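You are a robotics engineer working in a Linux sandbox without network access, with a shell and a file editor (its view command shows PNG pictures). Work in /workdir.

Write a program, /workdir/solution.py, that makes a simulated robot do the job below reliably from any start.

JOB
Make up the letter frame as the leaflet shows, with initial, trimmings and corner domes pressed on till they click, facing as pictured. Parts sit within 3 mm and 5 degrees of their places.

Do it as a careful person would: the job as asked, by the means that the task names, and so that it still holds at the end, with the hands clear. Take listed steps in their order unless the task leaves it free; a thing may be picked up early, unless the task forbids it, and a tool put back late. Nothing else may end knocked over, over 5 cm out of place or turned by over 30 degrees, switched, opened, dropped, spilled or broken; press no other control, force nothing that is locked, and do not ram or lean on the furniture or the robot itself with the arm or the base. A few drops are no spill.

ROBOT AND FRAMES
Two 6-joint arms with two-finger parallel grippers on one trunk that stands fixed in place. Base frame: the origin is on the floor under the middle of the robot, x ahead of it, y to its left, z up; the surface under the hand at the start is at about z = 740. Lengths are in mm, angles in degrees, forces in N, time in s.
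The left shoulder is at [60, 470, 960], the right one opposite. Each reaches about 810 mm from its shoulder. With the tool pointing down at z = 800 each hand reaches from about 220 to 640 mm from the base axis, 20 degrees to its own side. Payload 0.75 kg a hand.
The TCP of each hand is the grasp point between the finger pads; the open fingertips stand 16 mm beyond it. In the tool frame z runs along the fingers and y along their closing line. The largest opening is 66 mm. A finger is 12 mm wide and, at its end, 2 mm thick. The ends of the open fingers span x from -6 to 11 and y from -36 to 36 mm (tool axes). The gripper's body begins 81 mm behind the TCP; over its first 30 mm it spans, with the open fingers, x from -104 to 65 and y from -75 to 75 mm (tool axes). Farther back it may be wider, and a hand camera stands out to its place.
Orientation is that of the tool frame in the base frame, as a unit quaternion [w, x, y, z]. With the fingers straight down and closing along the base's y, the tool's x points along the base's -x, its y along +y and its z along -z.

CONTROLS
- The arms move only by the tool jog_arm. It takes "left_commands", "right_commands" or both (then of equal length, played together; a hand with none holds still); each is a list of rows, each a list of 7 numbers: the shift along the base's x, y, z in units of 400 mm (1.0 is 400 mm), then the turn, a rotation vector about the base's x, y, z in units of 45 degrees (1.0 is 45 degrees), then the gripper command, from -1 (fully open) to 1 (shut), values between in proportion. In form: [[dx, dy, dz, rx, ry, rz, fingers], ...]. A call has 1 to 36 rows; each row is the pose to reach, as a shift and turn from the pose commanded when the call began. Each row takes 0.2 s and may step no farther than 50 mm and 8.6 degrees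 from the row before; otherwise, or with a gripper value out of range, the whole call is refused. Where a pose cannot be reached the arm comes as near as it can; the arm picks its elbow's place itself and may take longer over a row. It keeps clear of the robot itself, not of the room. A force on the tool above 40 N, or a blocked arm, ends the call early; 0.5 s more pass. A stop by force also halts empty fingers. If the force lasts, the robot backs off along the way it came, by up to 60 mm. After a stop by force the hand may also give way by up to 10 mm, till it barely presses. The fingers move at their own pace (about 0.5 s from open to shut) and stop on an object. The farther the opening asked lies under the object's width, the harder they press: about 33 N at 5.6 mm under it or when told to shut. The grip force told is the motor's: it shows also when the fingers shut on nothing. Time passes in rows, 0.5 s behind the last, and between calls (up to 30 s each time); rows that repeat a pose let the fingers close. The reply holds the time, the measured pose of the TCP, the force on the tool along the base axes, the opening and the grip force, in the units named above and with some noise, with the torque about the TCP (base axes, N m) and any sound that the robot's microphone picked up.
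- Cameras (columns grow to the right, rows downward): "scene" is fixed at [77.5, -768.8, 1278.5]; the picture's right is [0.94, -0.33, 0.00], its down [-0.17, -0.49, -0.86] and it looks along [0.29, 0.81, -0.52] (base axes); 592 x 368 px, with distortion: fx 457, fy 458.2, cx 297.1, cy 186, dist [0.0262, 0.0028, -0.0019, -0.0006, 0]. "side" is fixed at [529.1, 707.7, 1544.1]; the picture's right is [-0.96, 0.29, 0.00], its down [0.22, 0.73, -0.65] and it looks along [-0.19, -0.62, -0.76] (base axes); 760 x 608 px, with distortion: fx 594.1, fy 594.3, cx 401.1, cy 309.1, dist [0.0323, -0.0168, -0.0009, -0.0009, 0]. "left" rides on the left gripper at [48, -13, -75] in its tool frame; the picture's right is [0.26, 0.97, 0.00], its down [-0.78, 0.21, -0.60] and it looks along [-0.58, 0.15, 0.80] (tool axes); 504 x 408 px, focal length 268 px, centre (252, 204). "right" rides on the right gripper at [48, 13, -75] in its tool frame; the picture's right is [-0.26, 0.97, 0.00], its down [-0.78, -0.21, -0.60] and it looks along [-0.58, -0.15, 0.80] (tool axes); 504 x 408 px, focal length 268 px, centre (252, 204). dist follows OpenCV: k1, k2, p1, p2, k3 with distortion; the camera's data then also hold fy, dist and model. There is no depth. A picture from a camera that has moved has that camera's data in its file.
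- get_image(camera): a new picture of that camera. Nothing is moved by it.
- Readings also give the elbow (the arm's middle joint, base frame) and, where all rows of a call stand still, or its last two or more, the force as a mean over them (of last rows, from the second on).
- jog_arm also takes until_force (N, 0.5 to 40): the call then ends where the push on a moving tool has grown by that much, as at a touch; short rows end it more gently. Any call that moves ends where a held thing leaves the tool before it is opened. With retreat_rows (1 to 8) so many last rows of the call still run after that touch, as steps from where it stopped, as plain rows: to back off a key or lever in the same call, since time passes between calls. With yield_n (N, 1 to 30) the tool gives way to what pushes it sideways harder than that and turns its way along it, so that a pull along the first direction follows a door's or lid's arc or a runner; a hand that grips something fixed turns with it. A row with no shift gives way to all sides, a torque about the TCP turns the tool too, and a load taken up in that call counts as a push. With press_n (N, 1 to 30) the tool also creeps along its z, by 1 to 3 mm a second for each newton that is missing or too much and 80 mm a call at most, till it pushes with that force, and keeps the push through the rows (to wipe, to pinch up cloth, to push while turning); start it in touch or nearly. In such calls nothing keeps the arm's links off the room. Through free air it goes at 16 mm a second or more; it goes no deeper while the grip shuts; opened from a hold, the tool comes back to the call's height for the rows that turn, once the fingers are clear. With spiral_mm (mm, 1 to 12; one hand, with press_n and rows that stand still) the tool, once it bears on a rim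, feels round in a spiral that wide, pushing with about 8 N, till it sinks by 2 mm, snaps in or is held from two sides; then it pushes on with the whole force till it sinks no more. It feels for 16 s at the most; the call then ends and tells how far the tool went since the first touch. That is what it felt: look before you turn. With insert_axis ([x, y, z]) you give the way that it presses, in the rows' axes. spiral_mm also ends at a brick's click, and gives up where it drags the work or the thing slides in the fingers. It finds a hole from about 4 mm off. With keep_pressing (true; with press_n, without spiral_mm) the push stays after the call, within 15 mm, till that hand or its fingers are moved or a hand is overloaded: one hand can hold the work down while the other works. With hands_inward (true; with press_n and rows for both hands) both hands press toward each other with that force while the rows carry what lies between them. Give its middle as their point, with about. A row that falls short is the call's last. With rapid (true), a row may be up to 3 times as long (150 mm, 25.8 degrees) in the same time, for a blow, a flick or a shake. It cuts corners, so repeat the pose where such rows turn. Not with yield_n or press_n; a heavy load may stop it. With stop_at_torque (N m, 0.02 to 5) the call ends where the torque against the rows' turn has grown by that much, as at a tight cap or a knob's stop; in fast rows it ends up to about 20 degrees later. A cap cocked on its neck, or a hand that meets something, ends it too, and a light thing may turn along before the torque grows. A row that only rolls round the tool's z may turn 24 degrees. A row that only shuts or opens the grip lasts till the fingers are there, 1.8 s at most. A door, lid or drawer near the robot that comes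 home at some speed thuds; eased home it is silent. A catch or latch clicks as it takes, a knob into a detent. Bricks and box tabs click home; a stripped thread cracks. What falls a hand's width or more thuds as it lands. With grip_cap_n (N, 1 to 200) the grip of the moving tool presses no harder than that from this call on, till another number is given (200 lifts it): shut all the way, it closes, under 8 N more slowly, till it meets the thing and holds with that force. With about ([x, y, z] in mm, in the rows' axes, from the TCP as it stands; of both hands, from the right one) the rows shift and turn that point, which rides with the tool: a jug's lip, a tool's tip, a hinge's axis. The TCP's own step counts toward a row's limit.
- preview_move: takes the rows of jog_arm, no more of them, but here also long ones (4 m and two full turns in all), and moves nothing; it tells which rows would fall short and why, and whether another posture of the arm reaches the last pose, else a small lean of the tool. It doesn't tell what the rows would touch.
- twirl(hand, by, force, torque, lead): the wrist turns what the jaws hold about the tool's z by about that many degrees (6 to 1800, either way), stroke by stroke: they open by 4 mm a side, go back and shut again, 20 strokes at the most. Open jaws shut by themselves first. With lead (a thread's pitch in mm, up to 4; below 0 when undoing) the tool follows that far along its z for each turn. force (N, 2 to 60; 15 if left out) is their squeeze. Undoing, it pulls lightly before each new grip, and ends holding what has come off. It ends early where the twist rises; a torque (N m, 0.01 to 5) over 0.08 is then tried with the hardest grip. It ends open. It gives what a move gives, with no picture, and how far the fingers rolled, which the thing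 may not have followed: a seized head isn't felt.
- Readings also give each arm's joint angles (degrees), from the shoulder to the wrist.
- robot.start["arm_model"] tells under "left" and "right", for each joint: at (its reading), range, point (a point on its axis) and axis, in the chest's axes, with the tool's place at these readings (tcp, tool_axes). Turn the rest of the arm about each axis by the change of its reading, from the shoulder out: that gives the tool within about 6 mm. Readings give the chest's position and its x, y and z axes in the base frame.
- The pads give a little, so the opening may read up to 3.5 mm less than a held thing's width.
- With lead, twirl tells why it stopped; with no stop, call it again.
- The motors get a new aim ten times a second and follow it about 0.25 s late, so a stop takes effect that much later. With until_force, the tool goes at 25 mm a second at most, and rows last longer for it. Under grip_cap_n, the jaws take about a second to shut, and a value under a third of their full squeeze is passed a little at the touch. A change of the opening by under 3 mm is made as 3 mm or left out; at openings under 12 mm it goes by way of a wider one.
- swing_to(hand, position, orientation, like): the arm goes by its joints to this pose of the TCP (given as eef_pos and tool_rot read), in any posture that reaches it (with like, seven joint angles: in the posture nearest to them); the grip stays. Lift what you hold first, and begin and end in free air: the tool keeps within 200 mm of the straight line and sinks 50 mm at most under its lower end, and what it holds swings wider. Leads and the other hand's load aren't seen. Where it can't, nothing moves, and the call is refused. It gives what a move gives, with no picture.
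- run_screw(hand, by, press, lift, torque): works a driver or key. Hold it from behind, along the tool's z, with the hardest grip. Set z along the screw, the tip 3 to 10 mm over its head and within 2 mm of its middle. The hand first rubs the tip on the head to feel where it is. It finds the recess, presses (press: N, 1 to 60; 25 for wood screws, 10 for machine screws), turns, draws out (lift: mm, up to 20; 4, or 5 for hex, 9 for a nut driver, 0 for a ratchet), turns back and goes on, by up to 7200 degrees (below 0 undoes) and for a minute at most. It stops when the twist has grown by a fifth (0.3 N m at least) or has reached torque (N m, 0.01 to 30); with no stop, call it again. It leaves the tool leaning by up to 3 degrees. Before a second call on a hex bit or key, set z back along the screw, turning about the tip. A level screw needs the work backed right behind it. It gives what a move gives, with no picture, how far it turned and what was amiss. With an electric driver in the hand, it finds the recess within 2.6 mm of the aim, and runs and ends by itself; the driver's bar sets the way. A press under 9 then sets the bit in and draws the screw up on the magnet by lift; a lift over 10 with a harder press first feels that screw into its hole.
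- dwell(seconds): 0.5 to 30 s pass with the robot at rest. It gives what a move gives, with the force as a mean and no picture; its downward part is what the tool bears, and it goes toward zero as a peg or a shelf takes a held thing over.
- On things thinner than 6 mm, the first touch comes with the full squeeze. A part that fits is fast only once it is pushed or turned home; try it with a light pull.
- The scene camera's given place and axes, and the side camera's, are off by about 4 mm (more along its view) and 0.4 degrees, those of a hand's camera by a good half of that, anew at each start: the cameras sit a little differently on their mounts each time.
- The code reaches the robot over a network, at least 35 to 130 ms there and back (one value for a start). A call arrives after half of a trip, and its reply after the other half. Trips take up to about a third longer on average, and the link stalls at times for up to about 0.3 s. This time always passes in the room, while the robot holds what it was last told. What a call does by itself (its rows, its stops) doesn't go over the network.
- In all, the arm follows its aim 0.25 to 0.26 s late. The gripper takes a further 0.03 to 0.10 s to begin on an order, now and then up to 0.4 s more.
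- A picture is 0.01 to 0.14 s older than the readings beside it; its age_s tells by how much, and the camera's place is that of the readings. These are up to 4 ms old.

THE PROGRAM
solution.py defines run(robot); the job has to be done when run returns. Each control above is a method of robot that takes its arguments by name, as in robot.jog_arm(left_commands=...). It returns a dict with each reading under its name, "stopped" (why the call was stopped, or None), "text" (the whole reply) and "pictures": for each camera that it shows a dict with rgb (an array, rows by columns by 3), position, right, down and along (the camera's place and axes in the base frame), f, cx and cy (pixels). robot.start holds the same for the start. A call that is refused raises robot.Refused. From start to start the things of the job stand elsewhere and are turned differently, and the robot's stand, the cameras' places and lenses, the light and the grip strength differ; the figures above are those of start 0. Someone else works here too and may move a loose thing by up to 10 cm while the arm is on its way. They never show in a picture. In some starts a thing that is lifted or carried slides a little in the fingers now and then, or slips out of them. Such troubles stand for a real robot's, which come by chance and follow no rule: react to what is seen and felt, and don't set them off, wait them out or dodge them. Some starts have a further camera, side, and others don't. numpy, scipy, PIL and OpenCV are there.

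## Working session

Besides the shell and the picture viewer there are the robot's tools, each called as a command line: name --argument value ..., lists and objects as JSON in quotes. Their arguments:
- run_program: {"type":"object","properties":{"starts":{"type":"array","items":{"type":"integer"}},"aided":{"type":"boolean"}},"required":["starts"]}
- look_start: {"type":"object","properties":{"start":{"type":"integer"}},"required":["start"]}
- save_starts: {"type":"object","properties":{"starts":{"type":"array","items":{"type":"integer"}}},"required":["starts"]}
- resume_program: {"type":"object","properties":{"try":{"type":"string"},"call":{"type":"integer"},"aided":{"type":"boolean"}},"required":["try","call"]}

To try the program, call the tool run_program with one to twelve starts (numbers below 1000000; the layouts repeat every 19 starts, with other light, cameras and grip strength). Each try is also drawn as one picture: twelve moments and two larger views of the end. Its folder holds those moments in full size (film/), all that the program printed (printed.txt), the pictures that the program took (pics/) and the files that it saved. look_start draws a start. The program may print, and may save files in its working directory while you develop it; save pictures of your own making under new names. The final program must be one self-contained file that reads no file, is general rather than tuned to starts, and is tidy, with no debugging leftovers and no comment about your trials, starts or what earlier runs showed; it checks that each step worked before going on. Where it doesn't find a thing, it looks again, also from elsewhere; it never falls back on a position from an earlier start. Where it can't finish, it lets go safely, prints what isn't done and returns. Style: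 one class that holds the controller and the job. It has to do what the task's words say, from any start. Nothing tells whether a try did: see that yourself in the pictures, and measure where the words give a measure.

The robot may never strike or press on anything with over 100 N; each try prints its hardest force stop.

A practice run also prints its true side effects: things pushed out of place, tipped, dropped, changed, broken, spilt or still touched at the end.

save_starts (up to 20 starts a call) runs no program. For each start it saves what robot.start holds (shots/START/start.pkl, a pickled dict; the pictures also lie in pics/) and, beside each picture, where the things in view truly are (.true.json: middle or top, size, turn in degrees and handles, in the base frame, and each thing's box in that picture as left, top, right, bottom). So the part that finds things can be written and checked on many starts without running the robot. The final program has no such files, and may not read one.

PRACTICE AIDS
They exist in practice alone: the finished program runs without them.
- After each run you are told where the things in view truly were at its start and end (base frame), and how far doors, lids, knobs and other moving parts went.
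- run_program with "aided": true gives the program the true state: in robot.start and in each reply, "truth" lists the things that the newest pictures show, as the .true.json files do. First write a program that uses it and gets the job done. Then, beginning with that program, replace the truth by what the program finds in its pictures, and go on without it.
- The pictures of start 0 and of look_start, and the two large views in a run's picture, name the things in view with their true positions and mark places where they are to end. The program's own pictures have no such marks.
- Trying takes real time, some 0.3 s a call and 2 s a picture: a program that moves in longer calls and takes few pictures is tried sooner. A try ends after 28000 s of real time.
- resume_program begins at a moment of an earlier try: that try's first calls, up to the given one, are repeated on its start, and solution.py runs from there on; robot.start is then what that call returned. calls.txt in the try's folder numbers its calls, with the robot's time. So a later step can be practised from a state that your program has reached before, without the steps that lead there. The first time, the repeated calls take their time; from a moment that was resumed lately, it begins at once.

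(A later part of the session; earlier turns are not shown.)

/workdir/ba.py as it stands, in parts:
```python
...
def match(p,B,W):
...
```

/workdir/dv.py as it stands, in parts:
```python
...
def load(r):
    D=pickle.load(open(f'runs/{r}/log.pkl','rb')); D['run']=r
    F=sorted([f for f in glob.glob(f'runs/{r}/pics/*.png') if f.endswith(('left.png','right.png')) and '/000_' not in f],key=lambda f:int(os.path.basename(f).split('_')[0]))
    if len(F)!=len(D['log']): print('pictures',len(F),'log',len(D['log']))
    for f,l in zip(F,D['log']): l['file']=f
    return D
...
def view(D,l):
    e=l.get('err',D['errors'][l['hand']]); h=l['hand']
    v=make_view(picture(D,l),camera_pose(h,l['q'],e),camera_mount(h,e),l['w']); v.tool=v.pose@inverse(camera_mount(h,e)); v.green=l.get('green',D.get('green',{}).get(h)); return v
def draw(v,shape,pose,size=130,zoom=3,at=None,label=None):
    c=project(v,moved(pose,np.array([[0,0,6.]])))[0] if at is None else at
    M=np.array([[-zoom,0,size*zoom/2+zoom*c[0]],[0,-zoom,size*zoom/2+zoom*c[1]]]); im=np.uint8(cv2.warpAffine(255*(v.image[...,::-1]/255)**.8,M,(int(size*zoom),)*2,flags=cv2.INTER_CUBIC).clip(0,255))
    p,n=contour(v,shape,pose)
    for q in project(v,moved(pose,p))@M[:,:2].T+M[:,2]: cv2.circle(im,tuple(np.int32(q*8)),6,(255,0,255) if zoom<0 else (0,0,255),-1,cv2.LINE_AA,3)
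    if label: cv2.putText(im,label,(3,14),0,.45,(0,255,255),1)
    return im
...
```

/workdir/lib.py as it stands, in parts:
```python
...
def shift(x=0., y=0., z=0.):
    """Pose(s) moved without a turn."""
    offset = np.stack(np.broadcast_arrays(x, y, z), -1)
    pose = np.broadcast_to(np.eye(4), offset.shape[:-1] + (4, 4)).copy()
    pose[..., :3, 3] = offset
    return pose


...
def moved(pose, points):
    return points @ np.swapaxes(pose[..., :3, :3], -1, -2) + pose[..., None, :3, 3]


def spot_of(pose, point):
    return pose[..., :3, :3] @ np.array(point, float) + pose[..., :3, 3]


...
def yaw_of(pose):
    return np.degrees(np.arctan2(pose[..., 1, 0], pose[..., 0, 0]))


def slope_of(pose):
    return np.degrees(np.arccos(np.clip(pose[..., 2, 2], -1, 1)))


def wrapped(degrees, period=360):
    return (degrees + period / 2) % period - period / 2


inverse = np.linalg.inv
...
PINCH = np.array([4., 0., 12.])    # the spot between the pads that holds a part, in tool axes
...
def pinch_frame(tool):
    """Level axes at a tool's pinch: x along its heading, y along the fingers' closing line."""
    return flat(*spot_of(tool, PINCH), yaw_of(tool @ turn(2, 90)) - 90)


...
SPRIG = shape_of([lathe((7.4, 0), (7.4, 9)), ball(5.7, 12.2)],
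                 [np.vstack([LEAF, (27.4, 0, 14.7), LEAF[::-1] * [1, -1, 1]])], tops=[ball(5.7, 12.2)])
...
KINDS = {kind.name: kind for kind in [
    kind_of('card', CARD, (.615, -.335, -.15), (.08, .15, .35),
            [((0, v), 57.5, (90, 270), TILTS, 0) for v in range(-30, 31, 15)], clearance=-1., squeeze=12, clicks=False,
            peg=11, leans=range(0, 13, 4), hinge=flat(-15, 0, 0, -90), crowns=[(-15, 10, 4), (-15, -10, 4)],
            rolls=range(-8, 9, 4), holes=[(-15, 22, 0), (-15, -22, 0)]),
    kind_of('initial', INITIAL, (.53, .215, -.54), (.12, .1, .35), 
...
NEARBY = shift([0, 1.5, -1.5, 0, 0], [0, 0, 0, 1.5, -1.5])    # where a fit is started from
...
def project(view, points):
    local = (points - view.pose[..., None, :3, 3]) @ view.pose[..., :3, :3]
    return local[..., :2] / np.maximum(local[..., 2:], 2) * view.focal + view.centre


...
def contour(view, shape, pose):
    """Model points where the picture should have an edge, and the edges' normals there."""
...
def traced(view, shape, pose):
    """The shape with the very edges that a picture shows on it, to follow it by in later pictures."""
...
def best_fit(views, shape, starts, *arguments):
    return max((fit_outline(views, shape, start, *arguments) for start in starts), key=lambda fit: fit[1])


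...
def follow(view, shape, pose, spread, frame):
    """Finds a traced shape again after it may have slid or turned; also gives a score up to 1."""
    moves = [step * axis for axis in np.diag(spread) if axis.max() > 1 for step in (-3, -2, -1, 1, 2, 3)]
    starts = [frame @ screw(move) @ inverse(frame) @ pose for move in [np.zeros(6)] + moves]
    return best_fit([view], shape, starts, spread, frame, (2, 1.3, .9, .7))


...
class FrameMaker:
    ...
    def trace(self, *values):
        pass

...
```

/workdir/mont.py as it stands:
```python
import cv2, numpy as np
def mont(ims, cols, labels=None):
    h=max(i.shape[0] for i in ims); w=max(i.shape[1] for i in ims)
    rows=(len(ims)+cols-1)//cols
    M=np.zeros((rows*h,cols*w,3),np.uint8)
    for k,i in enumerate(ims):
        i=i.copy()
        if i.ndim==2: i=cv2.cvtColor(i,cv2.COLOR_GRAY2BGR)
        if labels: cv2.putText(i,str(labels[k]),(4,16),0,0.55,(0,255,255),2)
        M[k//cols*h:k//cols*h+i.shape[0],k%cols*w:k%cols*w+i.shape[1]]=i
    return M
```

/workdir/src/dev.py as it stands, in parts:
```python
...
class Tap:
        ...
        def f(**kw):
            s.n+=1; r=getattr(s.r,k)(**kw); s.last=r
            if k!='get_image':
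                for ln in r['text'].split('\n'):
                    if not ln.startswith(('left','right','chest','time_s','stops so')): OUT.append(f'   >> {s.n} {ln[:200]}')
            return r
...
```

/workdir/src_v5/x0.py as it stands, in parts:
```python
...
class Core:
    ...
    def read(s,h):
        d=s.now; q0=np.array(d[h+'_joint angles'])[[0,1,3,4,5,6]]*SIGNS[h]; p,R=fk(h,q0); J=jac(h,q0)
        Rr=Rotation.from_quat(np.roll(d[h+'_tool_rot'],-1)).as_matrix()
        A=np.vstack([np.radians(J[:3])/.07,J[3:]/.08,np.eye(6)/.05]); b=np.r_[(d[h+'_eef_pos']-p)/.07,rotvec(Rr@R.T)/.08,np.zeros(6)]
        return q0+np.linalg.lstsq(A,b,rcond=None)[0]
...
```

```bash
cd /workdir/src; cat c_vision.py
```

```text
# ---------------------------------------------------------------- pictures

def make_view(picture, pose=None, mount=None, opening=None):
    """A picture with its camera; for a hand camera, also where the fingers hide the scene."""
    if pose is None:
        pose = shift(*picture['position'])
        pose[:3, :3] = np.array([picture[axis] for axis in ('right', 'down', 'along')]).T
    light = cv2.GaussianBlur(np.float32(picture['rgb'] / 255) ** 2.2, (0, 0), .6)
    view = Record(light=light, image=255 * light ** (1 / 2.2), pose=pose, focal=picture['f'],
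                  centre=np.array([picture['cx'], picture['cy']]) - .5,
                  clear=np.zeros(light.shape[:2], np.uint8))
    view.clear[2:-2, 2:-2] = 1
    if mount is not None:
        mounted = Record(**{**vars(view), 'pose': mount})
        for side in (1, -1):
            points = finger_points(opening, side)
            for piece in (points[:-12], points[-18:]):
                hull = cv2.convexHull(np.int32(project(mounted, piece).round()))
                cv2.fillConvexPoly(view.clear, hull, 0)
                cv2.polylines(view.clear, [hull], True, 0, 5)
    return view


def project(view, points):
    local = (points - view.pose[..., None, :3, 3]) @ view.pose[..., :3, :3]
    return local[..., :2] / np.maximum(local[..., 2:], 2) * view.focal + view.centre


def on_plane(view, pixels, height):
    rays = np.c_[(pixels - view.centre) / view.focal, np.ones(len(pixels))] @ view.pose[:3, :3].T
    return view.pose[:3, 3] + rays * (height - view.pose[2, 3]) / np.minimum(rays[:, 2:], -1e-3)


def sample(image, pixels):
    pixels = np.float32(pixels)
    if pixels.size == 0:
        return np.zeros(pixels.shape[:-1] + image.shape[2:], image.dtype)
    values = cv2.remap(image, pixels[None] if pixels.ndim == 2 else pixels, None, cv2.INTER_LINEAR)
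    return values[0] if pixels.ndim == 2 else values


def overhead(view, corner, cells, pitch):
    """The picture laid on a level plane, rows along x and columns along y, and what shows of it."""
    grid = np.moveaxis(np.mgrid[:cells[0], :cells[1], :1][..., 0], 0, -1) * pitch + corner
    pixels = project(view, grid)
    return sample(view.image, pixels), sample(view.clear, pixels) > 0


def greenness(image):
    """Hardly changed by shade, or by warm or cool light."""
    return np.log(image + 4) @ [-1, 2, -1]


def board_in(view):
    """Pose of the green patch that is most like the board in size, and how far off that size is."""
    corner, pitch = np.array([200, -450, BOARD_TOP]), 3.
    image, shown = overhead(view, corner, (200, 300), pitch)
    green = cv2.morphologyEx(np.uint8((greenness(image) > .4) & shown), cv2.MORPH_OPEN, np.ones((3, 3)))
    best = (np.inf, None)
    for outline in cv2.findContours(green, cv2.RETR_EXTERNAL, cv2.CHAIN_APPROX_NONE)[0]:
        middle, size, angle = cv2.minAreaRect(outline[:, 0, ::-1].astype(np.float32))
        misfit = abs(np.sort(size)[::-1] * pitch / BOARD_SIZE - 1).sum()
        misfit += abs(cv2.contourArea(outline) * pitch ** 2 / np.prod(BOARD_SIZE) - 1)
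        if misfit < best[0]:
            x, y = corner[:2] + np.array(middle) * pitch
            best = (misfit, flat(x, y, BOARD_TOP, wrapped(angle, 90) - 90))
    return best


def peg_spots(view):
    """Middles of the small wooden spots that lie wholly on green."""
    red = np.log((view.image[..., 0] + 4) / (view.image[..., 1] + 4))
    around = (cv2.medianBlur(np.uint8(np.clip(128 + 200 * red, 0, 255)), 31) - 128.) / 200
    green = greenness(view.image) > .35
    count, labels, boxes, _ = cv2.connectedComponentsWithStats(np.uint8(red - around > .17))
    spots = []
    for label, (x, y, width, height, area) in enumerate(boxes):
        box = np.s_[y - 3:y + height + 3, x - 3:x + width + 3]
        if not (10 < area < 500 and area > .4 * width * height and min(x, y) >= 3
                and view.clear[box].all()):
            continue
        spot = np.uint8(labels[box] == label)
        near, inner, outer = (cv2.dilate(spot, np.ones((size, size))) for size in (3, 5, 7))
        ring = outer > inner
        low, high = np.median(red[box][ring]), np.percentile(red[box][spot > 0], 70)
        if green[box][ring].mean() > .95 and red[box][ring].max() < low + .6 * (high - low):
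            weight = np.clip(((red[box] - low) / (high - low) - .2) / .6, 0, 1) * near
            spots.append((np.mgrid[box] * weight).sum((1, 2))[::-1] / weight.sum())
    return np.array(spots).reshape(-1, 2)


def match_pegs(view, board, doubt):
    """Pairs the spots with the pegs by their pattern; gives peg numbers and pixels."""
    pixels = peg_spots(view)
    seen = on_plane(view, pixels, board[2, 3] + 4)[:, :2] @ [1, 1j]
    known = moved(board, PEGS)[:, :2] @ [1, 1j]
    pairs = np.argwhere(abs(seen[:, None] - known) < doubt)
    best, numbers, good = 0, np.zeros(len(seen), int), np.zeros(len(seen), bool)
    for (i, a), (j, b) in product(pairs, pairs):
        scale = (known[a] - known[b]) / (seen[i] - seen[j]) if i < j else 0
        if abs(scale - 1) < .3:
            gaps = abs((known[a] + scale * (seen - seen[i]))[:, None] - known)
            score = np.maximum(0, 1 - gaps.min(1) / 8).sum()
            if score > best:
                best, numbers, good = score, gaps.argmin(1), gaps.min(1) < 8
    return numbers[good], pixels[good]



def outlines(view, shape, pose):
    """Closed loops of model points that together bound a shape's silhouette."""
    hulls = [cv2.convexHull(np.float32(project(view, moved(pose, solid))), returnPoints=False)[:, 0]
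             for solid in shape.solids]
    return [solid[hull] for solid, hull in zip(shape.solids, hulls)] + shape.sheets


def silhouette(view, shape, pose):
    mask = np.zeros_like(view.clear)
    for loop in outlines(view, shape, pose):
        cv2.fillPoly(mask, [np.int32(16 * project(view, moved(pose, loop)))], 1, shift=4)
    return mask


def contour(view, shape, pose):
    """Model points where the picture should have an edge, and the edges' normals there."""
    if shape.edges is not None:
        shown = sample(view.clear, project(view, moved(pose, shape.edges[:, :3]))) > 0
        return np.hsplit(shape.edges[shown], [3])
    mask, bounds, result = silhouette(view, shape, pose), outlines(view, shape, pose), []
    for number, loop in enumerate(bounds + shape.marks + outlines(view, shape_of(shape.tops), pose)):
        loop = np.vstack([loop, loop[0]])
        way = np.r_[0, np.cumsum(norm(np.diff(loop, axis=0), axis=1))]
        stations = np.linspace(0, way[-1], int(way[-1]) + 2)
        points = np.stack([np.interp(stations, way, column) for column in loop.T], -1)
        tangents = np.diff(project(view, moved(pose, points)), axis=0)
        normals = tangents[:, ::-1] * [1, -1] / (norm(tangents, axis=1, keepdims=True) + 1e-9)
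        points = np.stack([np.interp(stations[1:] - stations[1] / 2, way, column) for column in loop.T], -1)
        pixels = project(view, moved(pose, points))
        inner = sample(mask, pixels + 1.8 * normals) & sample(mask, pixels - 1.8 * normals)
        shown = (sample(view.clear, pixels) > 0) & ((inner == 0) | (number >= len(bounds)))
        result.append(np.c_[points, normals][shown])
    return np.hsplit(np.vstack(result), [3])


def colour_change(ratios):
    """Size of a relative change, in which hue counts for more than shade."""
    shade = ratios.mean(-1)
    return np.hypot(shade, 3 * norm(ratios - shade[..., None], axis=-1))


def edges_across(view, pixels, normals, reach):
    """Places and weights of the changes of colour along the normals through some pixels."""
    offsets = np.arange(-reach - 1, reach + 1.1, .5)
    line = pixels[:, None] + normals[:, None] * offsets[:, None]
    beside = .8 * normals[:, None, ::-1] * [1, -1]
    profile = sample(view.light, line + beside) + sample(view.light, line - beside)
    change = profile[:, 2:] - profile[:, :-2]
    strength = colour_change(change / (profile.mean(1, keepdims=True) + .01))
    contrast = colour_change(change / (profile[:, 2:] + profile[:, :-2] + .02))
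    before, here, after = strength[:, :-2], strength[:, 1:-1], strength[:, 2:]
    peak = (here >= before) & (here > after) & (sample(view.clear, line)[:, 2:-2] > 0)
    places = offsets[2:-2] + peak * .25 * (after - before) / (2 * here - before - after + 1e-9)
    return places, peak * (contrast ** 2 / (contrast ** 2 + .1 ** 2))[:, 1:-1]


def traced(view, shape, pose):
    """The shape with the very edges that a picture shows on it, to follow it by in later pictures."""
    shades = np.log(view.image + 10)
    slopes = np.stack([cv2.Sobel(shades, -1, 1, 0), cv2.Sobel(shades, -1, 0, 1)], -1)
    slopes = np.take_along_axis(slopes, norm(slopes, axis=-1).argmax(-1)[..., None, None], 2)[:, :, 0]
    edges = cv2.Canny(*np.int16(100 * np.moveaxis(slopes, -1, 0)), 20, 35, L2gradient=True)
    rows, columns = np.nonzero(edges * view.clear * cv2.dilate(silhouette(view, shape, pose), np.ones((5, 5))))
    normals = slopes[rows, columns] / norm(slopes[rows, columns], axis=1, keepdims=True)
    pixels = np.c_[columns, rows]
    places, weights = edges_across(view, pixels, normals, 2)
    weights = weights * (abs(places) < 1)
    pixels = pixels + normals * ((places * weights).sum(1) / (weights.sum(1) + 1e-6))[:, None]
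    camera = inverse(pose) @ view.pose
    rays = np.c_[(pixels - view.centre) / view.focal, np.ones(len(pixels))] @ camera[:3, :3].T
    depths = []
    for piece in shape.solids + shape.sheets:
        planes = ConvexHull(np.vstack([piece, piece - [0, 0, .5]])).equations
        rates = rays @ planes[:, :3].T
        crossings = -(planes @ camera[:, 3]) / (rates + 1e-9)
        entry, leaving = np.where(rates < 0, crossings, 0).max(1), np.where(rates > 0, crossings, 1e4).min(1)
        depths.append(np.minimum(entry, (entry + leaving) / 2) + 1e4 * np.maximum(np.ceil(entry - leaving), 0))
    points = camera[:3, 3] + rays * (np.min(depths, 0) % 1e4)[:, None]
    return Record(**{**vars(shape), 'edges': np.c_[points, normals][weights.sum(1) > .5]})


def fit_outline(views, shape, pose, spread, frame=None, blurs=(4, 3, 2, 1.3, .9, .7)):
    """Moves a shape onto the edges in some pictures; gives its pose and the share of its outline found.

    The spread tells how far it may shift and turn along the axes of a frame, or along its own.
    """
    frame = pose if frame is None else frame
    relative, step, spread = inverse(frame) @ pose, np.zeros(6), np.array(spread, float)
    for blur in blurs:
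        poses, found = np.array([frame @ screw(step + probe) @ relative for probe in .1 * np.eye(7, 6, -1)]), []
        for view in views:
            points, normals = contour(view, shape, poses[0])
            if len(points) < 12:
                return pose, 0.
            pixels = project(view, moved(poses, points))
            found.append((((pixels[1:] - pixels[0]) * normals).sum(-1).T / .1 * spread,
                          *edges_across(view, pixels[0], normals, np.ceil(2.5 * blur))))
        rates, places, weights = map(np.vstack, zip(*found))
        change = np.zeros(6)
        for _ in range(3):
            likely = weights * np.exp(-.5 * ((places - (rates @ change)[:, None]) / blur) ** 2)
            trust = 3 / (1 + len(rates) / 100) / (likely.sum(1) + .15)
            change = np.linalg.solve(rates.T * (trust * likely.sum(1)) @ rates + np.eye(6),
                                     rates.T @ (trust * (likely * places).sum(1)) - step / spread)
        step = step + change * spread
    return frame @ screw(step) @ relative, likely.max(1).mean()


def fingertips_in(views, mount):
    """Pixels of both open fingertips, from pictures in which only the dark fingers stay the same."""
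    still = np.percentile([view.light[..., 1] for view in views], 80, 0)
    mounted, pixels = Record(**{**vars(views[0]), 'pose': mount}), []
    for side, tip in zip((1, -1), OPEN_TIPS):
        blade = shape_of([finger_points(FULL_OPENING, side)[:-12]])
        guess = project(mounted, tip[None])[0]
        mounted.clear = cv2.circle(np.zeros_like(mounted.clear), np.int32(guess), 30, 1, -1)
        bright = np.median(still[mounted.clear > silhouette(mounted, blade, np.eye(4))])
        mounted.light = np.float32(np.clip(still / bright, .3, .75))[..., None].repeat(3, -1)
        pose, score = fit_outline([mounted], blade, np.eye(4), [9, 9, .01, .01, .01, .01], shift(*tip),
                                  (6, 4, 3, 2, 2, 1.3, .9, .7))
        pixels.append(project(mounted, moved(pose, tip[None]))[0] if score > .5 else guess)
    return np.array(pixels)


def tints_of(image, green):
    """Red and blue against green, and brightness, each set against the board's colour."""
    return (np.log(image + 4) - np.log(green + 4)) @ np.array([[1, 0, 0], [-1, -1, 1], [0, 1, 0]])


def balanced(tints, shown):
    """Takes out a picture's own exposure and cast, going by the board, table and tray in it."""
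    gaps = (tints[shown][::7, None] - BACKGROUNDS).reshape(-1, 3)
    gaps = gaps[norm(gaps * [1, 1, .12], axis=1) < .07]
    return tints - np.median(gaps, 0) if len(gaps) > 50 else tints


def likeness(tints, kind):
    return np.exp(-.5 * (((tints - kind.tint) / kind.leeway) ** 2).sum(-1))


def mosaic(views, corner, cells, pitch):
    """Tints of the table from above, each cell from the view that shows it best."""
    best, tints = np.zeros(cells), np.full((*cells, 3), 9.)
    grid = np.moveaxis(np.mgrid[:cells[0], :cells[1]], 0, -1) * pitch + corner
    for view in views:
        image, shown = overhead(view, np.r_[corner, BOARD_TOP + 6], cells, pitch)
        height = view.pose[2, 3] - BOARD_TOP
        quality = shown * height / (height ** 2 + ((grid - view.pose[:2, 3]) ** 2).sum(-1))
        tints[quality > best] = balanced(tints_of(image, view.green), shown)[quality > best]
        best = np.maximum(best, quality)
    return Record(tints=tints, corner=corner, pitch=pitch, grid=grid, free=np.zeros(cells, np.float32))


def paint(chart, corner, pitch, shape, pose, value=None):
    """Draws a shape from above on a chart of the table, with a value or else with its height."""
    pieces = [moved(pose, piece) for piece in shape.solids + shape.sheets]
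    for number in np.argsort([piece[:, 2].max() for piece in pieces]):
        cells = np.int32(16 * (pieces[number][:, 1::-1] - corner[::-1]) / pitch)
        outline = cv2.convexHull(cells) if number < len(shape.solids) else cells
        cv2.fillPoly(chart, [outline], pieces[number][:, 2].max() if value is None else value, shift=4)


def best_match(chart, kind, prior=1.):
    """Where a patch of a kind's colour and outline stands out most: its score, x, y and yaw."""
    like = np.float32(np.minimum(1.4 * likeness(chart.tints, kind), 1)) * chart.free
    half, best = int((kind.size / 2 + 12) / chart.pitch), (-1, 0, 0, 0)
    all_round = kind.grips and kind.grips[0][2] is ALL_ROUND
    for yaw in [0] if all_round else np.arange(0, kind.period, min(20, 600 / kind.size)):
        inside = np.zeros((2 * half + 1,) * 2, np.uint8)
        paint(inside, np.full(2, -half * chart.pitch), chart.pitch, kind.shape, turn(2, yaw), 1)
        distance = cv2.distanceTransform(1 - inside, cv2.DIST_L2, 3) * chart.pitch
        ring = (distance > 3) & (distance < 10)
        scores = cv2.filter2D(like, -1, inside / inside.sum() - ring / ring.sum(), borderType=cv2.BORDER_CONSTANT)
        scores = scores * prior
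        cell = np.unravel_index(scores.argmax(), scores.shape)
        best = max(best, (scores[cell], *(chart.corner + chart.pitch * np.array(cell)), yaw))
    return best


def strike_out(chart, part):
    """Takes a known part off a chart; of a large one only its own colour, since others may lie on it."""
    taken = np.zeros_like(chart.free)
    paint(taken, chart.corner, chart.pitch, part.kind.shape, part.pose, 1)
    if part.done and part.kind.size > 60:
        taken *= cv2.morphologyEx(np.float32(likeness(chart.tints, part.kind) > .1), cv2.MORPH_OPEN, np.ones((3, 3)))
        chart.free *= 1 - cv2.dilate(taken, np.ones((3, 3)))
    else:
        chart.free *= 1 - cv2.dilate(taken, np.ones((5, 5)))


def read_letter(view, kind, pose):
    """Shifts and turns a bead's pose so that it lies under its letter; also gives a score up to 1."""
    rows, columns = np.mgrid[-44:45, -44:45] / 4
    face = np.stack([columns, -rows, np.full_like(rows, BEAD_TOP)], -1)
    shades = np.log(sample(view.image, project(view, moved(pose, face))).sum(-1) + 10)
    ink = cv2.morphologyEx(shades, cv2.MORPH_BLACKHAT, cv2.getStructuringElement(cv2.MORPH_ELLIPSE, (13, 13)))
    best = (-1, 0, 0, 0)
    for yaw in range(360):
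        warp = cv2.getRotationMatrix2D((10, 11), yaw, 2) + [[0, 0, 16], [0, 0, 15]]
        template = cv2.warpAffine(LETTERS[kind.letter], warp, (53, 53))
        _, match, _, (column, row) = cv2.minMaxLoc(cv2.matchTemplate(ink, template, cv2.TM_CCOEFF_NORMED))
        best = max(best, (match, (column - 18) / 4, (18 - row) / 4, yaw))
    match, u, v, yaw = best
    return pose @ flat(u, v, 0, yaw), 3 * match - 2


def best_fit(views, shape, starts, *arguments):
    return max((fit_outline(views, shape, start, *arguments) for start in starts), key=lambda fit: fit[1])


def locate(view, kind, pose, leeway):
    """Sharpens where a level part lies, by its letter or its outline; also gives a score up to 1."""
    if kind.letter:
        return read_letter(view, kind, pose)
    return best_fit([view], kind.shape, NEARBY @ pose, [leeway, leeway, .01, .01, .01, 4 if kind.period else .01])


def follow(view, shape, pose, spread, frame):
    """Finds a traced shape again after it may have slid or turned; also gives a score up to 1."""
    moves = [step * axis for axis in np.diag(spread) if axis.max() > 1 for step in (-3, -2, -1, 1, 2, 3)]
    starts = [frame @ screw(move) @ inverse(frame) @ pose for move in [np.zeros(6)] + moves]
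    return best_fit([view], shape, starts, spread, frame, (2, 1.3, .9, .7))


def measure(view, kind, pose):
    """Fits a level part whose place is known roughly and whose facing may be unknown."""
    yaws = np.arange(0, 360, 18 if kind.period and not kind.letter else 360)
    starts = pose @ (turn(2, yaws) if kind.size < 150 else shift(np.arange(-50, 51, 10)))

    def fitted(start):
        found, score = fit_outline([view], kind.shape, start, [5, 5, 1, .3, .3, 12])
        return flat(*found[:2, 3], start[2, 3], yaw_of(found)), score

    fits = sorted(map(fitted, starts), key=lambda fit: -fit[1])
    fits += [fitted(start) for found, _ in fits[:3] for start in shift([3, -3, 0, 0], [0, 0, 3, -3]) @ found]
    pose, score = max(fits, key=lambda fit: fit[1])
    return read_letter(view, kind, pose) if kind.letter else (pose, score)


def measure_askew(views, kind, pose):
    """Fits a part that may lie at any slope to several pictures, starting from its best level pose."""
    middle = shift(z=kind.corners[:, 2].max() / 2)
    slopes = (20, 40, 65, 90, 125, 180) if kind.size < 60 else (6, 14)
    tips = [np.eye(4)] + [turn(2, way) @ turn(0, slope) @ turn(2, -way) for slope in slopes for way in range(0, 360, 45)]
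    starts = [shift(z=lift) @ pose @ middle @ tip @ inverse(middle) for tip in tips for lift in (0, 7)]
    spread = [5, 5, 5] + [min(15, 500 / kind.size)] * 3
    rough = sorted((fit_outline(views, kind.shape, start, spread, start @ middle, (4, 3, 2)) for start in starts),
                   key=lambda fit: -fit[1])
    return best_fit(views, kind.shape, [found for found, _ in rough[:8]], spread)
```

```bash
cd /workdir; cat dv.py; cat raw.py; python3 raw.py 029_start74 'leaf sprig' 80
```

```text
from lib import *
import pickle,sys,glob,time,os
from mont import mont
np.set_printoptions(precision=2,suppress=True,linewidth=220)
def load(r):
    D=pickle.load(open(f'runs/{r}/log.pkl','rb')); D['run']=r
    F=sorted([f for f in glob.glob(f'runs/{r}/pics/*.png') if f.endswith(('left.png','right.png')) and '/000_' not in f],key=lambda f:int(os.path.basename(f).split('_')[0]))
    if len(F)!=len(D['log']): print('pictures',len(F),'log',len(D['log']))
    for f,l in zip(F,D['log']): l['file']=f
    return D
def picture(D,l):
    return dict(rgb=cv2.imread(l['file'])[...,::-1],f=267.5,cx=252.,cy=204.)
def view(D,l):
    e=l.get('err',D['errors'][l['hand']]); h=l['hand']
    v=make_view(picture(D,l),camera_pose(h,l['q'],e),camera_mount(h,e),l['w']); v.tool=v.pose@inverse(camera_mount(h,e)); v.green=l.get('green',D.get('green',{}).get(h)); return v
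def draw(v,shape,pose,size=130,zoom=3,at=None,label=None):
    c=project(v,moved(pose,np.array([[0,0,6.]])))[0] if at is None else at
    M=np.array([[-zoom,0,size*zoom/2+zoom*c[0]],[0,-zoom,size*zoom/2+zoom*c[1]]]); im=np.uint8(cv2.warpAffine(255*(v.image[...,::-1]/255)**.8,M,(int(size*zoom),)*2,flags=cv2.INTER_CUBIC).clip(0,255))
    p,n=contour(v,shape,pose)
    for q in project(v,moved(pose,p))@M[:,:2].T+M[:,2]: cv2.circle(im,tuple(np.int32(q*8)),6,(255,0,255) if zoom<0 else (0,0,255),-1,cv2.LINE_AA,3)
    if label: cv2.putText(im,label,(3,14),0,.45,(0,255,255),1)
    return im
DATA=['013_start104','014_start107','014_start106','014_start100','014_start116']

def greens(D):
    D['green']={}; P=moved(D['board'],level_loop(list(product(range(-90,91,15),range(-70,71,14))),0))
    for h in HANDS:
        C=[]
        for l in D['log']:
            if l['tag']=='cal' and l['hand']==h:
                v=view(D,l); px=project(v,P); C.append(sample(v.image,px)[sample(v.clear,px)>0])
        D['green'][h]=np.median(np.vstack(C),0)

def recal(D):
    b=FrameMaker.__new__(FrameMaker); b.errors=dict(D['errors']); b.board=D['board']; b.sightings=list(D['sight']); b.fingertips={}
    for _ in range(2):
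        for h in HANDS:
            V=[view(D,l) for l in D['log'] if l['hand']==h and l['tag'] in('cal','calibrate') and l['w']>65]
            b.fingertips[h]=Record(pixels=fingertips_in(V,camera_mount(h,b.errors[h])),focal=267.5,centre=V[0].centre)
        b.adjust_calibration()
    D['old']=D['errors']; D['errors']=b.errors; D['board']=b.board
    for l in D['log']: l['old']=l.pop('err',None)
    return b
import re,sys
r=sys.argv[1]; key=sys.argv[2]; n=int(sys.argv[3]) if len(sys.argv)>3 else 60; on=False; out=[]
for l in open(f'runs/{r}/trace.txt'):
    m=re.match(r'\s*(>> )?(\d+)',l)
    if key[0].isdigit():
        lo,hi=map(int,key.split('-')); on=bool(m) and lo<=int(m[2])<=hi
    elif '=====' in l: on=key in l
    if on:
        l=re.sub(r'\s+',' ',l.strip()); l=re.sub(r'(?<![\d.])0\.','.',l); l=re.sub(r'\.00?\b','',l) if 0 else l
        out.append(l[:(90 if 'survey' in l else 170)])
print('\n'.join(out[:n]))
1028 ===== leaf sprig [59.0 -50.0] cpu 53
1032 inspect leaf sprig .53 .74 [476.3 -88.3 744.0] -36.52 [2.3 -2.3]
1032 plan left 2.77 tilt 40.00 rest (lean .00 False)
1036 above left .73 [-.2 .8] -.16
1045 push -.2/8 -.0/4 side [-.1 .2]
1045 rise .36
1059 shut 14.00 .17 [-.6 -.4] .00
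1065 inspect leaf sprig .54 .74 [477.4 -88.4 744.0] -36.00 [1.2 -.1]
1073 askew .69 [477.4 -88.1 745.2] .92 1.10
1073 upright .69
1073 inspect leaf sprig .58 .78 [477.9 -88.4 744.0] -36.07 [.4 -.0]
1073 inspect leaf sprig .51 .77 [476.7 -86.6 744.0] -35.63 [-.7 1.8]
1073 truth ()
1073 plan right 5.01 tilt 10.00 rest ([283.2 -.4 740.0] -59.96)
1077 above right .79 [-.2 -.2] .01
1087 push -.2/8 -.1/6 side [.1 .0]
1087 rise .51
1096 shut 14.00 .19 [-5.1 .7] .00
1125 survey True ((leaf sp [478.0 -86.0 -36.0]) (long mo [430.0 280.0 10.0]) (long mo [476
1128 inspect leaf sprig .58 .69 [477.6 -87.6 744.0] -36.48 [-.4 -1.6]
1136 askew .67 [477.8 -87.3 745.1] .71 1.03
1136 upright .67
1136 inspect leaf sprig .58 .77 [478.5 -87.5 744.0] -36.80 [.9 .0]
1136 inspect leaf sprig .54 .81 [477.8 -87.0 744.0] -36.34 [.2 .6]
1136 truth ()
1136 plan left 6.21 tilt 35.00 rest (lean .00 False)
1140 above left .74 [.2 -.2] -.32
1147 push -3.5/5 -3.5/8 .4/2 side [3.3 -4.5]
1147 rise .27
1157 shut 13.70 .00 [-.0 .0] .00
1163 inspect leaf sprig .54 .77 [479.4 -90.6 744.0] -43.81 [1.6 -3.6]
1170 askew .72 [479.6 -90.3 745.1] 1.05 1.00
1170 upright .71
1170 inspect leaf sprig .53 .76 [479.1 -89.0 744.0] -43.78 [-.4 1.6]
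1170 inspect leaf sprig .54 .79 [479.8 -90.3 744.0] -43.86 [.4 .2]
1170 truth ()
1170 plan left 8.73 tilt 40.00 rest (lean .00 False)
1174 above left .72 [-.5 .4] -.05
1181 push -1.8/5 -1.9/7 1.7/3 side [1.5 -2.4]
1181 rise .52
1187 shut 14.00 .10 [-2.2 -1.2] -.00
1214 survey True ((leaf sp [482.0 -92.0 -36.0]) (long mo [430.0 280.0 10.0]) (long mo [476
1217 inspect leaf sprig .54 .75 [481.8 -91.8 744.0] -35.59 [-.2 .2]
1225 askew .69 [481.8 -91.5 745.4] .84 1.30
1225 upright .69
1225 inspect leaf sprig .58 .75 [482.5 -92.1 744.0] -35.65 [.7 -.2]
1225 inspect leaf sprig .52 .78 [481.1 -90.1 744.0] -35.62 [-.7 1.8]
1225 truth ()
1225 plan right 11.38 tilt 20.00 rest ([283.2 -.4 740.0] -29.96)
1229 above right .74 [1.0 -1.8] -.18
1240 push -.1/6 .2/2 side [-.1 -.1]
1240 rise .93
1248 shut 14.00 .49 [.4 -.2] -.00
1252 hover .93 [-.3 .1] 2.65 -.00 14.00
1258 push -3.8/5 -4.0/6 -3.9/4 side [.6 .2]
1258 down -.64
1263 inspect leaf sprig .50 .83 [284.1 2.8 740.0] -29.44 [.9 3.3]
1263 plan left 3.71 tilt 20.00 rest (lean .00 False)
1267 above left .66 [.9 -.2] .06
1275 push -.1/8 .1/2 side [.3 .3]
1275 rise 1.19
1282 shut 13.70 .00 [-.0 .0] .00
1287 inspect leaf sprig .42 .77 [283.8 3.1 740.0] -30.04 [-.3 .3]
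1293 askew .67 [284.1 2.9 741.3] .33 1.26
1293 upright .67
1293 inspect leaf sprig .53 .72 [284.2 3.3 740.0] -30.21 [.4 .2]
1293 inspect leaf sprig .52 .66 [283.9 2.8 740.0] -29.79 [.1 -.3]
1293 truth ()
1293 plan left 5.78 tilt 15.00 rest (lean .00 False)
1297 above left .67 [1.0 -.3] -.34
1306 push .0/8 .1/2 side [.1 .0]
1306 rise 1.27
1314 shut 14.00 .00 [-.0 .0] .00
1341 survey True ((leaf sp [284.0 4.0 -36.0]) (long mo [432.0 280.0 10.0]) (long mo [478.0
1341 FAILED the leaf sprig would not go on
```

```bash
cd /workdir; for r in 73 60 94 82; do echo == $r; python3 raw.py 029_start$r 'leaf sprig' 60 | grep -v '>>' | cut -c1-170; done
```

```text
== 73
1069 ===== leaf sprig [59.0 -50.0] cpu 54
1073 inspect leaf sprig .57 .67 [579.7 -257.5 744.0] -29.80 [-.3 -1.5]
1073 plan right 7.06 tilt 10.00 rest (lean .00 False)
1077 above right .70 [-.5 -.1] -.02
1091 push -1.6/5 -1.7/9 -1.5/2 side [.4 -.2]
1091 rise -1.67
1101 shut 13.60 .56 [.2 -.7] .00
1105 hover .70 [.2 -.3] -.45 .00 13.60
1116 push -2.6/8 -2.6/7 -2.5/3 side [-.4 -.5]
1117 felt -1.06 .77 [.7 .4]
1119 hover .72 [.2 -.2] -.45 .00 13.60
1130 at [-.0 -.1 -1.7]
1133 push -.5/6 -5.5/4 -5.5/2 side [-.6 .3]
1133 set .00 .00 -.18 11
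1137 placed .66 [.1 .6 .0] 6.40
1137 straighten right 9.41 -6.40
1149 twisted 13.60
1153 placed .66 [.2 .5 .0] 6.35
1153 straighten right 9.41 -6.35
1165 twisted 14.00
1169 placed .67 [-.0 .5 .0] 6.43
1169 straighten right 9.41 -6.43
1179 twisted 13.60
1183 placed .65 [.7 .5 .0] 6.32
1183 straighten right 9.41 -6.32
1193 twisted 13.60
1197 placed .64 [.7 .6 .0] 6.49
1197 FAILED the leaf sprig is on its peg but would not turn
== 60
935 ===== leaf sprig [59.0 -50.0] cpu 57
939 inspect leaf sprig .57 .74 [460.2 -117.2 744.0] -38.04 [2.2 .8]
939 plan left 4.82 tilt 40.00 rest (lean .00 False)
943 above left .74 [1.4 .4] -.07
948 push -.3/6 -.1/3 side [.6 -1.3]
948 rise .87
954 shut 13.90 .60 [2.1 .5] .00
959 hover .82 [1.1 .3] -6.80 -.00 13.80
966 push -2.5/5 -2.9/7 -2.4/3 side [.3 -.7]
967 felt -.27 .69 [2.3 .6]
969 hover .72 [1.5 .1] -8.45 -.00 13.80
974 at [.8 .5 1.4]
979 push -3.2/3 -3.7/5 -8.1/6 -9.2/11 -8.9/4 side [-.2 .4]
979 set .00 .00 -.79 11
983 placed .62 [2.0 .8 .0] -3.76
983 straighten left 2.90 3.76
996 twisted 10.20
1000 placed .65 [.4 -.2 .0] -4.07
1000 straighten left 2.90 4.07
1011 twisted 10.20
1015 placed .66 [.6 .0 .0] -4.20
1015 straighten left 2.90 4.20
1028 twisted 10.20
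1029 STOP the left arm was stopped: stopped in row 1 (left hand): the force on the tool passed its limit at 40 N (the readings are from after the stop); the commanded pos
1037 inspect leaf sprig .48 .48 [378.5 13.0 748.0] -93.12 [-1.6 .0]
1045 askew .44 [379.2 12.9 749.1] 1.16 .94
1045 upright .44
1045 inspect leaf sprig .62 .70 [379.2 12.6 748.0] -93.26 [.7 -.4]
1045 inspect leaf sprig .49 .30 [380.0 1.3 748.0] -40.69 [1.5 -11.7]
1045 truth (([387.0 1.0 757.0] -94.00 0))
1047 placed .67 [1.4 1.0 .0] -2.59
== 94
1316 ===== leaf sprig [59.0 -50.0] cpu 66
1322 inspect leaf sprig .52 .70 [592.1 -161.2 744.0] -36.66 [.1 -1.2]
1322 plan right 9.10 tilt 25.00 rest ([386.4 -3.7 740.0] -14.87)
1326 above right .78 [.1 -.1] -.04
1340 push -.2/7 .0/3 side [.2 .2]
1340 rise .32
1352 shut 14.00 .51 [.2 -.0] -.00
1356 hover .94 [.2 -.0] -.85 -.00 14.00
1368 push -.5/5 -.4/1 side [-.0 -.1]
1368 down -.52
1374 inspect leaf sprig .51 .85 [385.4 -4.8 740.0] -10.02 [-1.0 -1.1]
1374 plan left 2.89 tilt 35.00 rest (lean .00 False)
1378 above left .67 [.3 -.2] .01
1388 push -1.0/6 -1.0/7 -.3/2 side [.4 -.2]
1388 rise .85
1398 shut 14.00 .70 [1.7 .5] .00
1403 hover .91 [.4 .2] -3.34 .00 14.00
1412 push -.1/5 -.1/2 side [.1 -.5]
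1413 felt .02 .69 [.9 .8]
1415 hover .85 [.4 .2] -3.06 .00 14.00
1419 at [.1 -.4 -1.5]
1424 push -4.0/3 -4.9/5 -5.0/6 -6.0/9 -5.9/4 side [1.0 -.6]
1424 set .00 .00 -.52 11
1428 placed .70 [.6 .9 .0] 3.18
1428 straighten left 3.53 -3.18
1440 twisted 13.70
1444 placed .67 [1.0 1.0 .0] 3.14
== 82
961 ===== leaf sprig [59.0 -50.0] cpu 52
965 inspect leaf sprig .56 .66 [536.3 -159.0 744.0] -36.41 [.3 1.0]
965 plan right 4.27 tilt 10.00 rest ([240.9 7.2 740.0] 165.02)
969 above right .74 [.7 .1] -.21
977 push -.6/3 -.6/5 -.6/2 side [.2 .1]
977 rise .96
988 shut 14.00 .60 [-.3 -.0] .00
993 hover .58 [.1 -.0] .32 -.00 14.00
1002 push -.3/5 -.2/2 side [-.3 -.6]
1002 down .63
1008 inspect leaf sprig .45 .75 [239.4 7.0 740.0] 165.20 [-1.5 -.3]
1008 plan left .12 tilt 10.00 rest (lean .00 False)
1013 above left .83 [.1 -1.2] .21
1023 push .1/8 .1/3 side [-.0 .2]
1023 rise -.44
1031 shut 14.00 .67 [.5 .5] .00
1035 hover .85 [.7 -.4] -6.49 -.00 14.00
1044 push -3.4/6 -3.7/9 -3.7/5 side [-.8 -.4]
1045 felt -1.53 .79 [.6 1.0]
1047 hover .67 [-.3 .4] .77 -.00 14.00
1050 at [.5 .3 1.5]
1056 push -2.6/3 -5.3/3 -7.0/7 -7.2/7 -7.9/10 -7.9/3 side [-.3 .6]
1056 set .00 .00 .55 11
1060 placed .73 [.1 .5 .0] -1.02
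```

```bash
cd /workdir; cat mont.py; cat > t80.py <<'E'
from dv import *
D=load('029_start74'); L=D['log']; ims=[]
for i,l in enumerate(L):
    if l['name']=='leaf sprig' and l['tag']=='grip':
        v=view(D,l); p=[x for x in l['parts'] if x[0]=='leaf sprig'][0][1]
        im=cv2.imread(l['file']); print(l['n'],l['hand'],l['w'],im.shape, im.mean())
        c=project(v,moved(v.tool,PINCH[None]))[0].astype(int)
        im=im[max(c[1]-120,0):c[1]+80,c[0]-110:c[0]+110]; im=cv2.resize(np.uint8(255*(im/255)**.7),(330,300),interpolation=cv2.INTER_CUBIC)[::-1,::-1].copy()
        cv2.putText(im,f"{l['n']} {l['hand']}",(3,14),0,.5,(0,255,255),1); ims.append(im)
ims=ims[:12]
cv2.imwrite('v.png',np.vstack([np.hstack(ims[i:i+4]) for i in range(0,len(ims),4)]))
E
python3 t80.py
```

```text
import cv2, numpy as np
def mont(ims, cols, labels=None):
    h=max(i.shape[0] for i in ims); w=max(i.shape[1] for i in ims)
    rows=(len(ims)+cols-1)//cols
    M=np.zeros((rows*h,cols*w,3),np.uint8)
    for k,i in enumerate(ims):
        i=i.copy()
        if i.ndim==2: i=cv2.cvtColor(i,cv2.COLOR_GRAY2BGR)
        if labels: cv2.putText(i,str(labels[k]),(4,16),0,0.55,(0,255,255),2)
        M[k//cols*h:k//cols*h+i.shape[0],k%cols*w:k%cols*w+i.shape[1]]=i
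    return M
1056 left 27.7 (408, 504, 3) 56.624157070235505
1059 left 14.0 (408, 504, 3) 57.79678908600477
1093 right 27.0 (408, 504, 3) 57.34308538230107
1096 right 14.0 (408, 504, 3) 58.558011399004045
1154 left 27.0 (408, 504, 3) 56.535722390808175
1157 left 13.7 (408, 504, 3) 58.08544227876336
1184 left 27.7 (408, 504, 3) 55.09539533405955
1187 left 14.0 (408, 504, 3) 53.39609107531901
1245 right 27.7 (408, 504, 3) 56.82543572984749
1248 right 14.0 (408, 504, 3) 64.6721684043988
1279 left 27.0 (408, 504, 3) 60.676104237991495
1282 left 13.7 (408, 504, 3) 53.24245415758896
1311 left 29.5 (408, 504, 3) 59.09549907926134
1314 left 14.0 (408, 504, 3) 46.56895813881108
```

View /workdir/v.png

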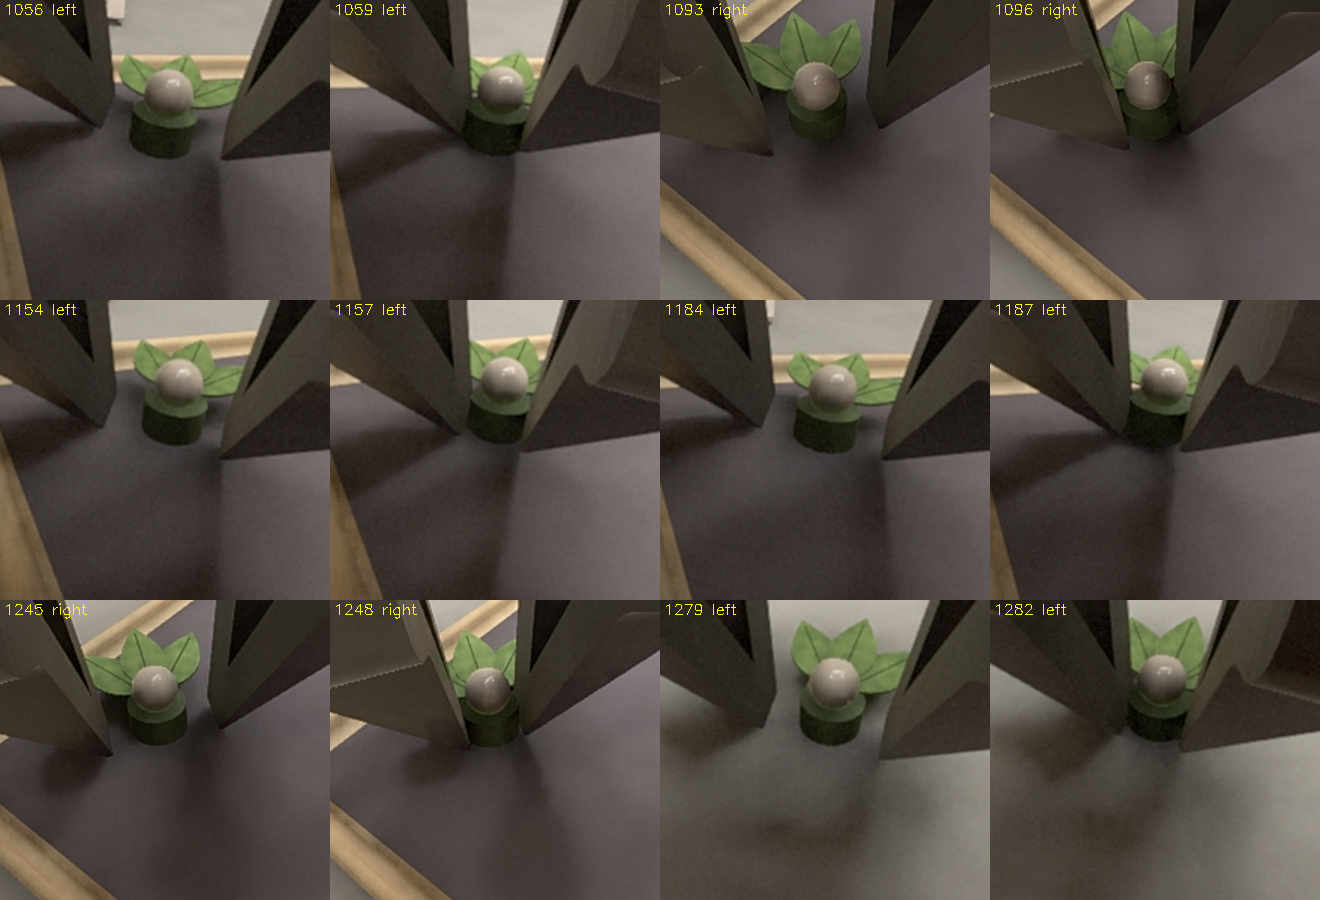

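```bash
cd /workdir; cat > t81.py <<'E'
from dv import *
import re
for r in sorted(glob.glob('runs/02[3-9]_*')):
    r=os.path.basename(r)
    try: D=pickle.load(open(f'runs/{r}/log.pkl','rb'))
    except: continue
    L=D['log']; T=open(f'runs/{r}/trace.txt').read().split('\n'); last=None
    for i,l in enumerate(L):
        if l['name']=='leaf sprig' and l['held'] and l['tag'] in('put_down','feel_goal') :
            g=inverse(l['held'][1]); hd=yaw_of(pinch_frame(g)); tilt=180-slope_of(g)
            res=None
            prev=[t for t in T if re.match(r'\d+ (plan|shut)',t) and int(t.split()[0])<l['n']][-2:]
            for t in T:
                m=re.match(r'(\d+) (placed|inspect|unsure)',t)
                if m and int(m[1])>l['n']: res=t; break
            if l['tag']=='put_down':
                want=float(re.search(r'\] (-?[\d.]+)\)',prev[0])[1]) if '])' not in prev[0] and 'lean' not in prev[0] else np.nan
                got=float(re.search(r'\] (-?[\d.]+) \[',res)[1]); e=wrapped(got-want)
            else: e=float(res.split()[-1]) if res and 'inspect' not in res else np.nan
            print(r,l['hand'][0],l['tag'][:4],'head %.0f tilt %.0f spot'%(hd,tilt),spot_of(g,PINCH).round(1),'err %.1f'%e,prev[1].split(' ',2)[2])
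E
python3 t81.py
```

```text
023_start39 r put_ head -9 tilt 20 spot [-4.7  1.   8.4] err -6.0 13.90 0.53 [1.4 -0.3] 8.42
023_start56 r put_ head 4 tilt 25 spot [-3.8  0.1  7. ] err 4.9 14.00 0.72 [0.2 -0.3] -3.88
025_start41 r put_ head 0 tilt 10 spot [-4.5  0.5  6.7] err 0.0 14.00 0.32 [0.7 -0.4] 0.00
025_start42 r put_ head -0 tilt 10 spot [-4.7  0.4  5.4] err 0.5 13.80 0.46 [0.1 -0.4] -0.00
025_start44 r put_ head -0 tilt 30 spot [-4.   0.1  7.5] err -0.6 14.10 0.56 [1.3 -0.1] -0.00
025_start45 r put_ head 0 tilt 10 spot [-4.4  0.1  6.9] err 0.7 14.10 0.55 [0.4 -0.1] 0.00
025_start45 l put_ head 0 tilt 15 spot [-4.5 -0.2  8.5] err nan 13.90 0.44 [1.0 0.2] 0.00
025_start46 r put_ head 0 tilt 10 spot [-4.5  0.2  8.3] err -0.3 13.90 0.41 [0.6 -0.1] 0.00
025_start50 r put_ head 0 tilt 35 spot [-4.   0.3  7.8] err -3.1 26.90 0.67 [-0.0 -0.3] 0.00
025_start50 r put_ head 0 tilt 45 spot [-4.  -0.1  7.3] err 0.2 14.00 0.73 [0.4 0.2] 0.00
025_start53 r put_ head 0 tilt 20 spot [-5.5  0.   9.4] err -0.5 13.90 0.58 [0.8 0.0] -0.00
025_start58 r put_ head -0 tilt 20 spot [-3.8  0.3  6.8] err -0.1 14.00 0.70 [0.6 -0.3] -0.00
025_start75 r put_ head 0 tilt 25 spot [-5.   0.3  8.6] err -0.1 13.90 0.62 [0.8 -0.3] -0.00
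029_start60 l feel head -5 tilt 40 spot [-6.3  0.1  9.5] err -3.8 13.90 0.60 [2.1 0.5] 0.00
029_start61 r put_ head 0 tilt 10 spot [-5.1  0.2  7.8] err 1.9 14.00 0.62 [2.7 -0.2] -0.00
029_start61 l feel head 0 tilt 25 spot [-4.8 -0.   6.4] err -0.1 13.80 0.75 [-0.0 -0.1] -0.00
029_start62 r feel head 0 tilt 10 spot [-4.4  0.3  7.4] err 0.2 13.90 0.60 [2.2 -0.2] -0.00
029_start67 r put_ head -0 tilt 30 spot [-5.1  0.1  8.5] err -0.0 13.80 0.53 [1.8 -0.2] 0.00
029_start67 l feel head 0 tilt 30 spot [-4.6 -0.1  7.7] err -1.0 13.80 0.78 [0.9 -0.0] -0.00
029_start72 r put_ head -0 tilt 20 spot [-5.   0.1  6.6] err -0.0 14.00 0.45 [0.3 -0.1] -0.00
029_start72 l feel head -0 tilt 35 spot [-3.1 -0.2  6.1] err -0.5 13.90 0.59 [-0.2 0.2] -0.00
029_start73 r feel head 10 tilt 10 spot [-6.2 -0.4  6.2] err 6.4 13.60 0.56 [0.2 -0.7] 0.00
029_start74 r put_ head 0 tilt 20 spot [-4.   0.3  7.1] err 0.5 14.00 0.49 [0.4 -0.2] -0.00
029_start82 r put_ head 0 tilt 10 spot [-4.9 -0.   5. ] err 0.2 14.00 0.60 [-0.3 -0.0] 0.00
029_start82 l feel head 0 tilt 10 spot [-5.9 -0.5  8.6] err -1.0 14.00 0.67 [0.5 0.5] 0.00
029_start87 r put_ head 10 tilt 40 spot [-4.9 -0.7  6.8] err 2.6 13.60 0.74 [0.5 -0.1] -0.00
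029_start87 l feel head 15 tilt 40 spot [-6.1 -1.4  6.8] err -0.9 13.60 0.60 [1.2 -0.3] -0.00
029_start88 r feel head 0 tilt 10 spot [-4.1 -0.2  7.8] err -1.6 13.90 0.55 [0.4 0.3] -0.00
029_start89 r feel head 0 tilt 10 spot [-4.1 -0.1  5.3] err nan 13.90 0.37 [0.2 0.1] -0.00
029_start89 r put_ head 0 tilt 21 spot [-3.5 -0.1  4.2] err nan 13.90 0.37 [0.2 0.1] -0.00
029_start89 r feel head 0 tilt 25 spot [-5.2  0.1  7.6] err -0.6 13.90 0.37 [0.4 -0.1] -0.00
029_start94 r put_ head 5 tilt 25 spot [-4.  -0.3  6. ] err 4.8 14.00 0.51 [0.2 -0.0] -0.00
029_start94 l feel head 5 tilt 35 spot [-4.5 -0.9  8. ] err 3.2 14.00 0.70 [1.7 0.5] 0.00
```

```bash
cd /workdir; cat > t82.py <<'E'
from dv import *
D=load('029_start74'); L=D['log']; ims=[]; K=KINDS['leaf sprig']
G=[l for l in L if l['name']=='leaf sprig' and l['tag']=='grip']
for a,b in list(zip(G[::2],G[1::2]))[:6]:
    va,vb=view(D,a),view(D,b); p=[x for x in a['parts'] if x[0]=='leaf sprig'][0][1]
    p,s=best_fit([va],SPRIG,NEARBY@p,[3,3,1,.01,.01,6])
    e=traced(va,SPRIG,p); f=pinch_frame(vb.tool); c=shift(*-(inverse(f)@p)[1,3]*f[:3,1])@p
    g,s2=follow(vb,e,c,[1.1,.7,.01,.01,.01,.01],f)
    g3,s3=follow(vb,SPRIG,c,[1.1,.7,.01,.01,.01,.01],f)
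    e2=traced(vb,SPRIG,c)
    print(a['n'],'%.2f'%s,len(e.edges),len(contour(vb,e,c)[0]),'%.2f'%s2,'model %.2f'%s3,(inverse(f)@(g3-c))[:2,3],len(e2.edges))
    at=project(va,moved(p,np.array([[0,0,8.]])))[0]
    ims+=[draw(va,e,p,80,4,at),draw(vb,e,c,80,4,at),draw(vb,SPRIG,g3,80,4,at),draw(vb,e2,c,80,4,at)]
cv2.imwrite('v.png',mont(ims[:12],4))
E
python3 t82.py
```

```text
1056 0.66 491 17 0.16 model 0.18 [-0.98 -0.57] 7
1093 0.68 550 1 0.28 model 0.14 [-1.87 -1.7 ] 0
1154 0.70 492 2 0.00 model 0.00 [-0.  0.] 1
1184 0.67 490 12 0.11 model 0.11 [-2.2  -0.69] 1
1245 0.70 567 28 0.49 model 0.46 [ 0.36 -0.12] 19
1279 0.74 560 0 0.00 model 0.00 [-0.  0.] 0
```

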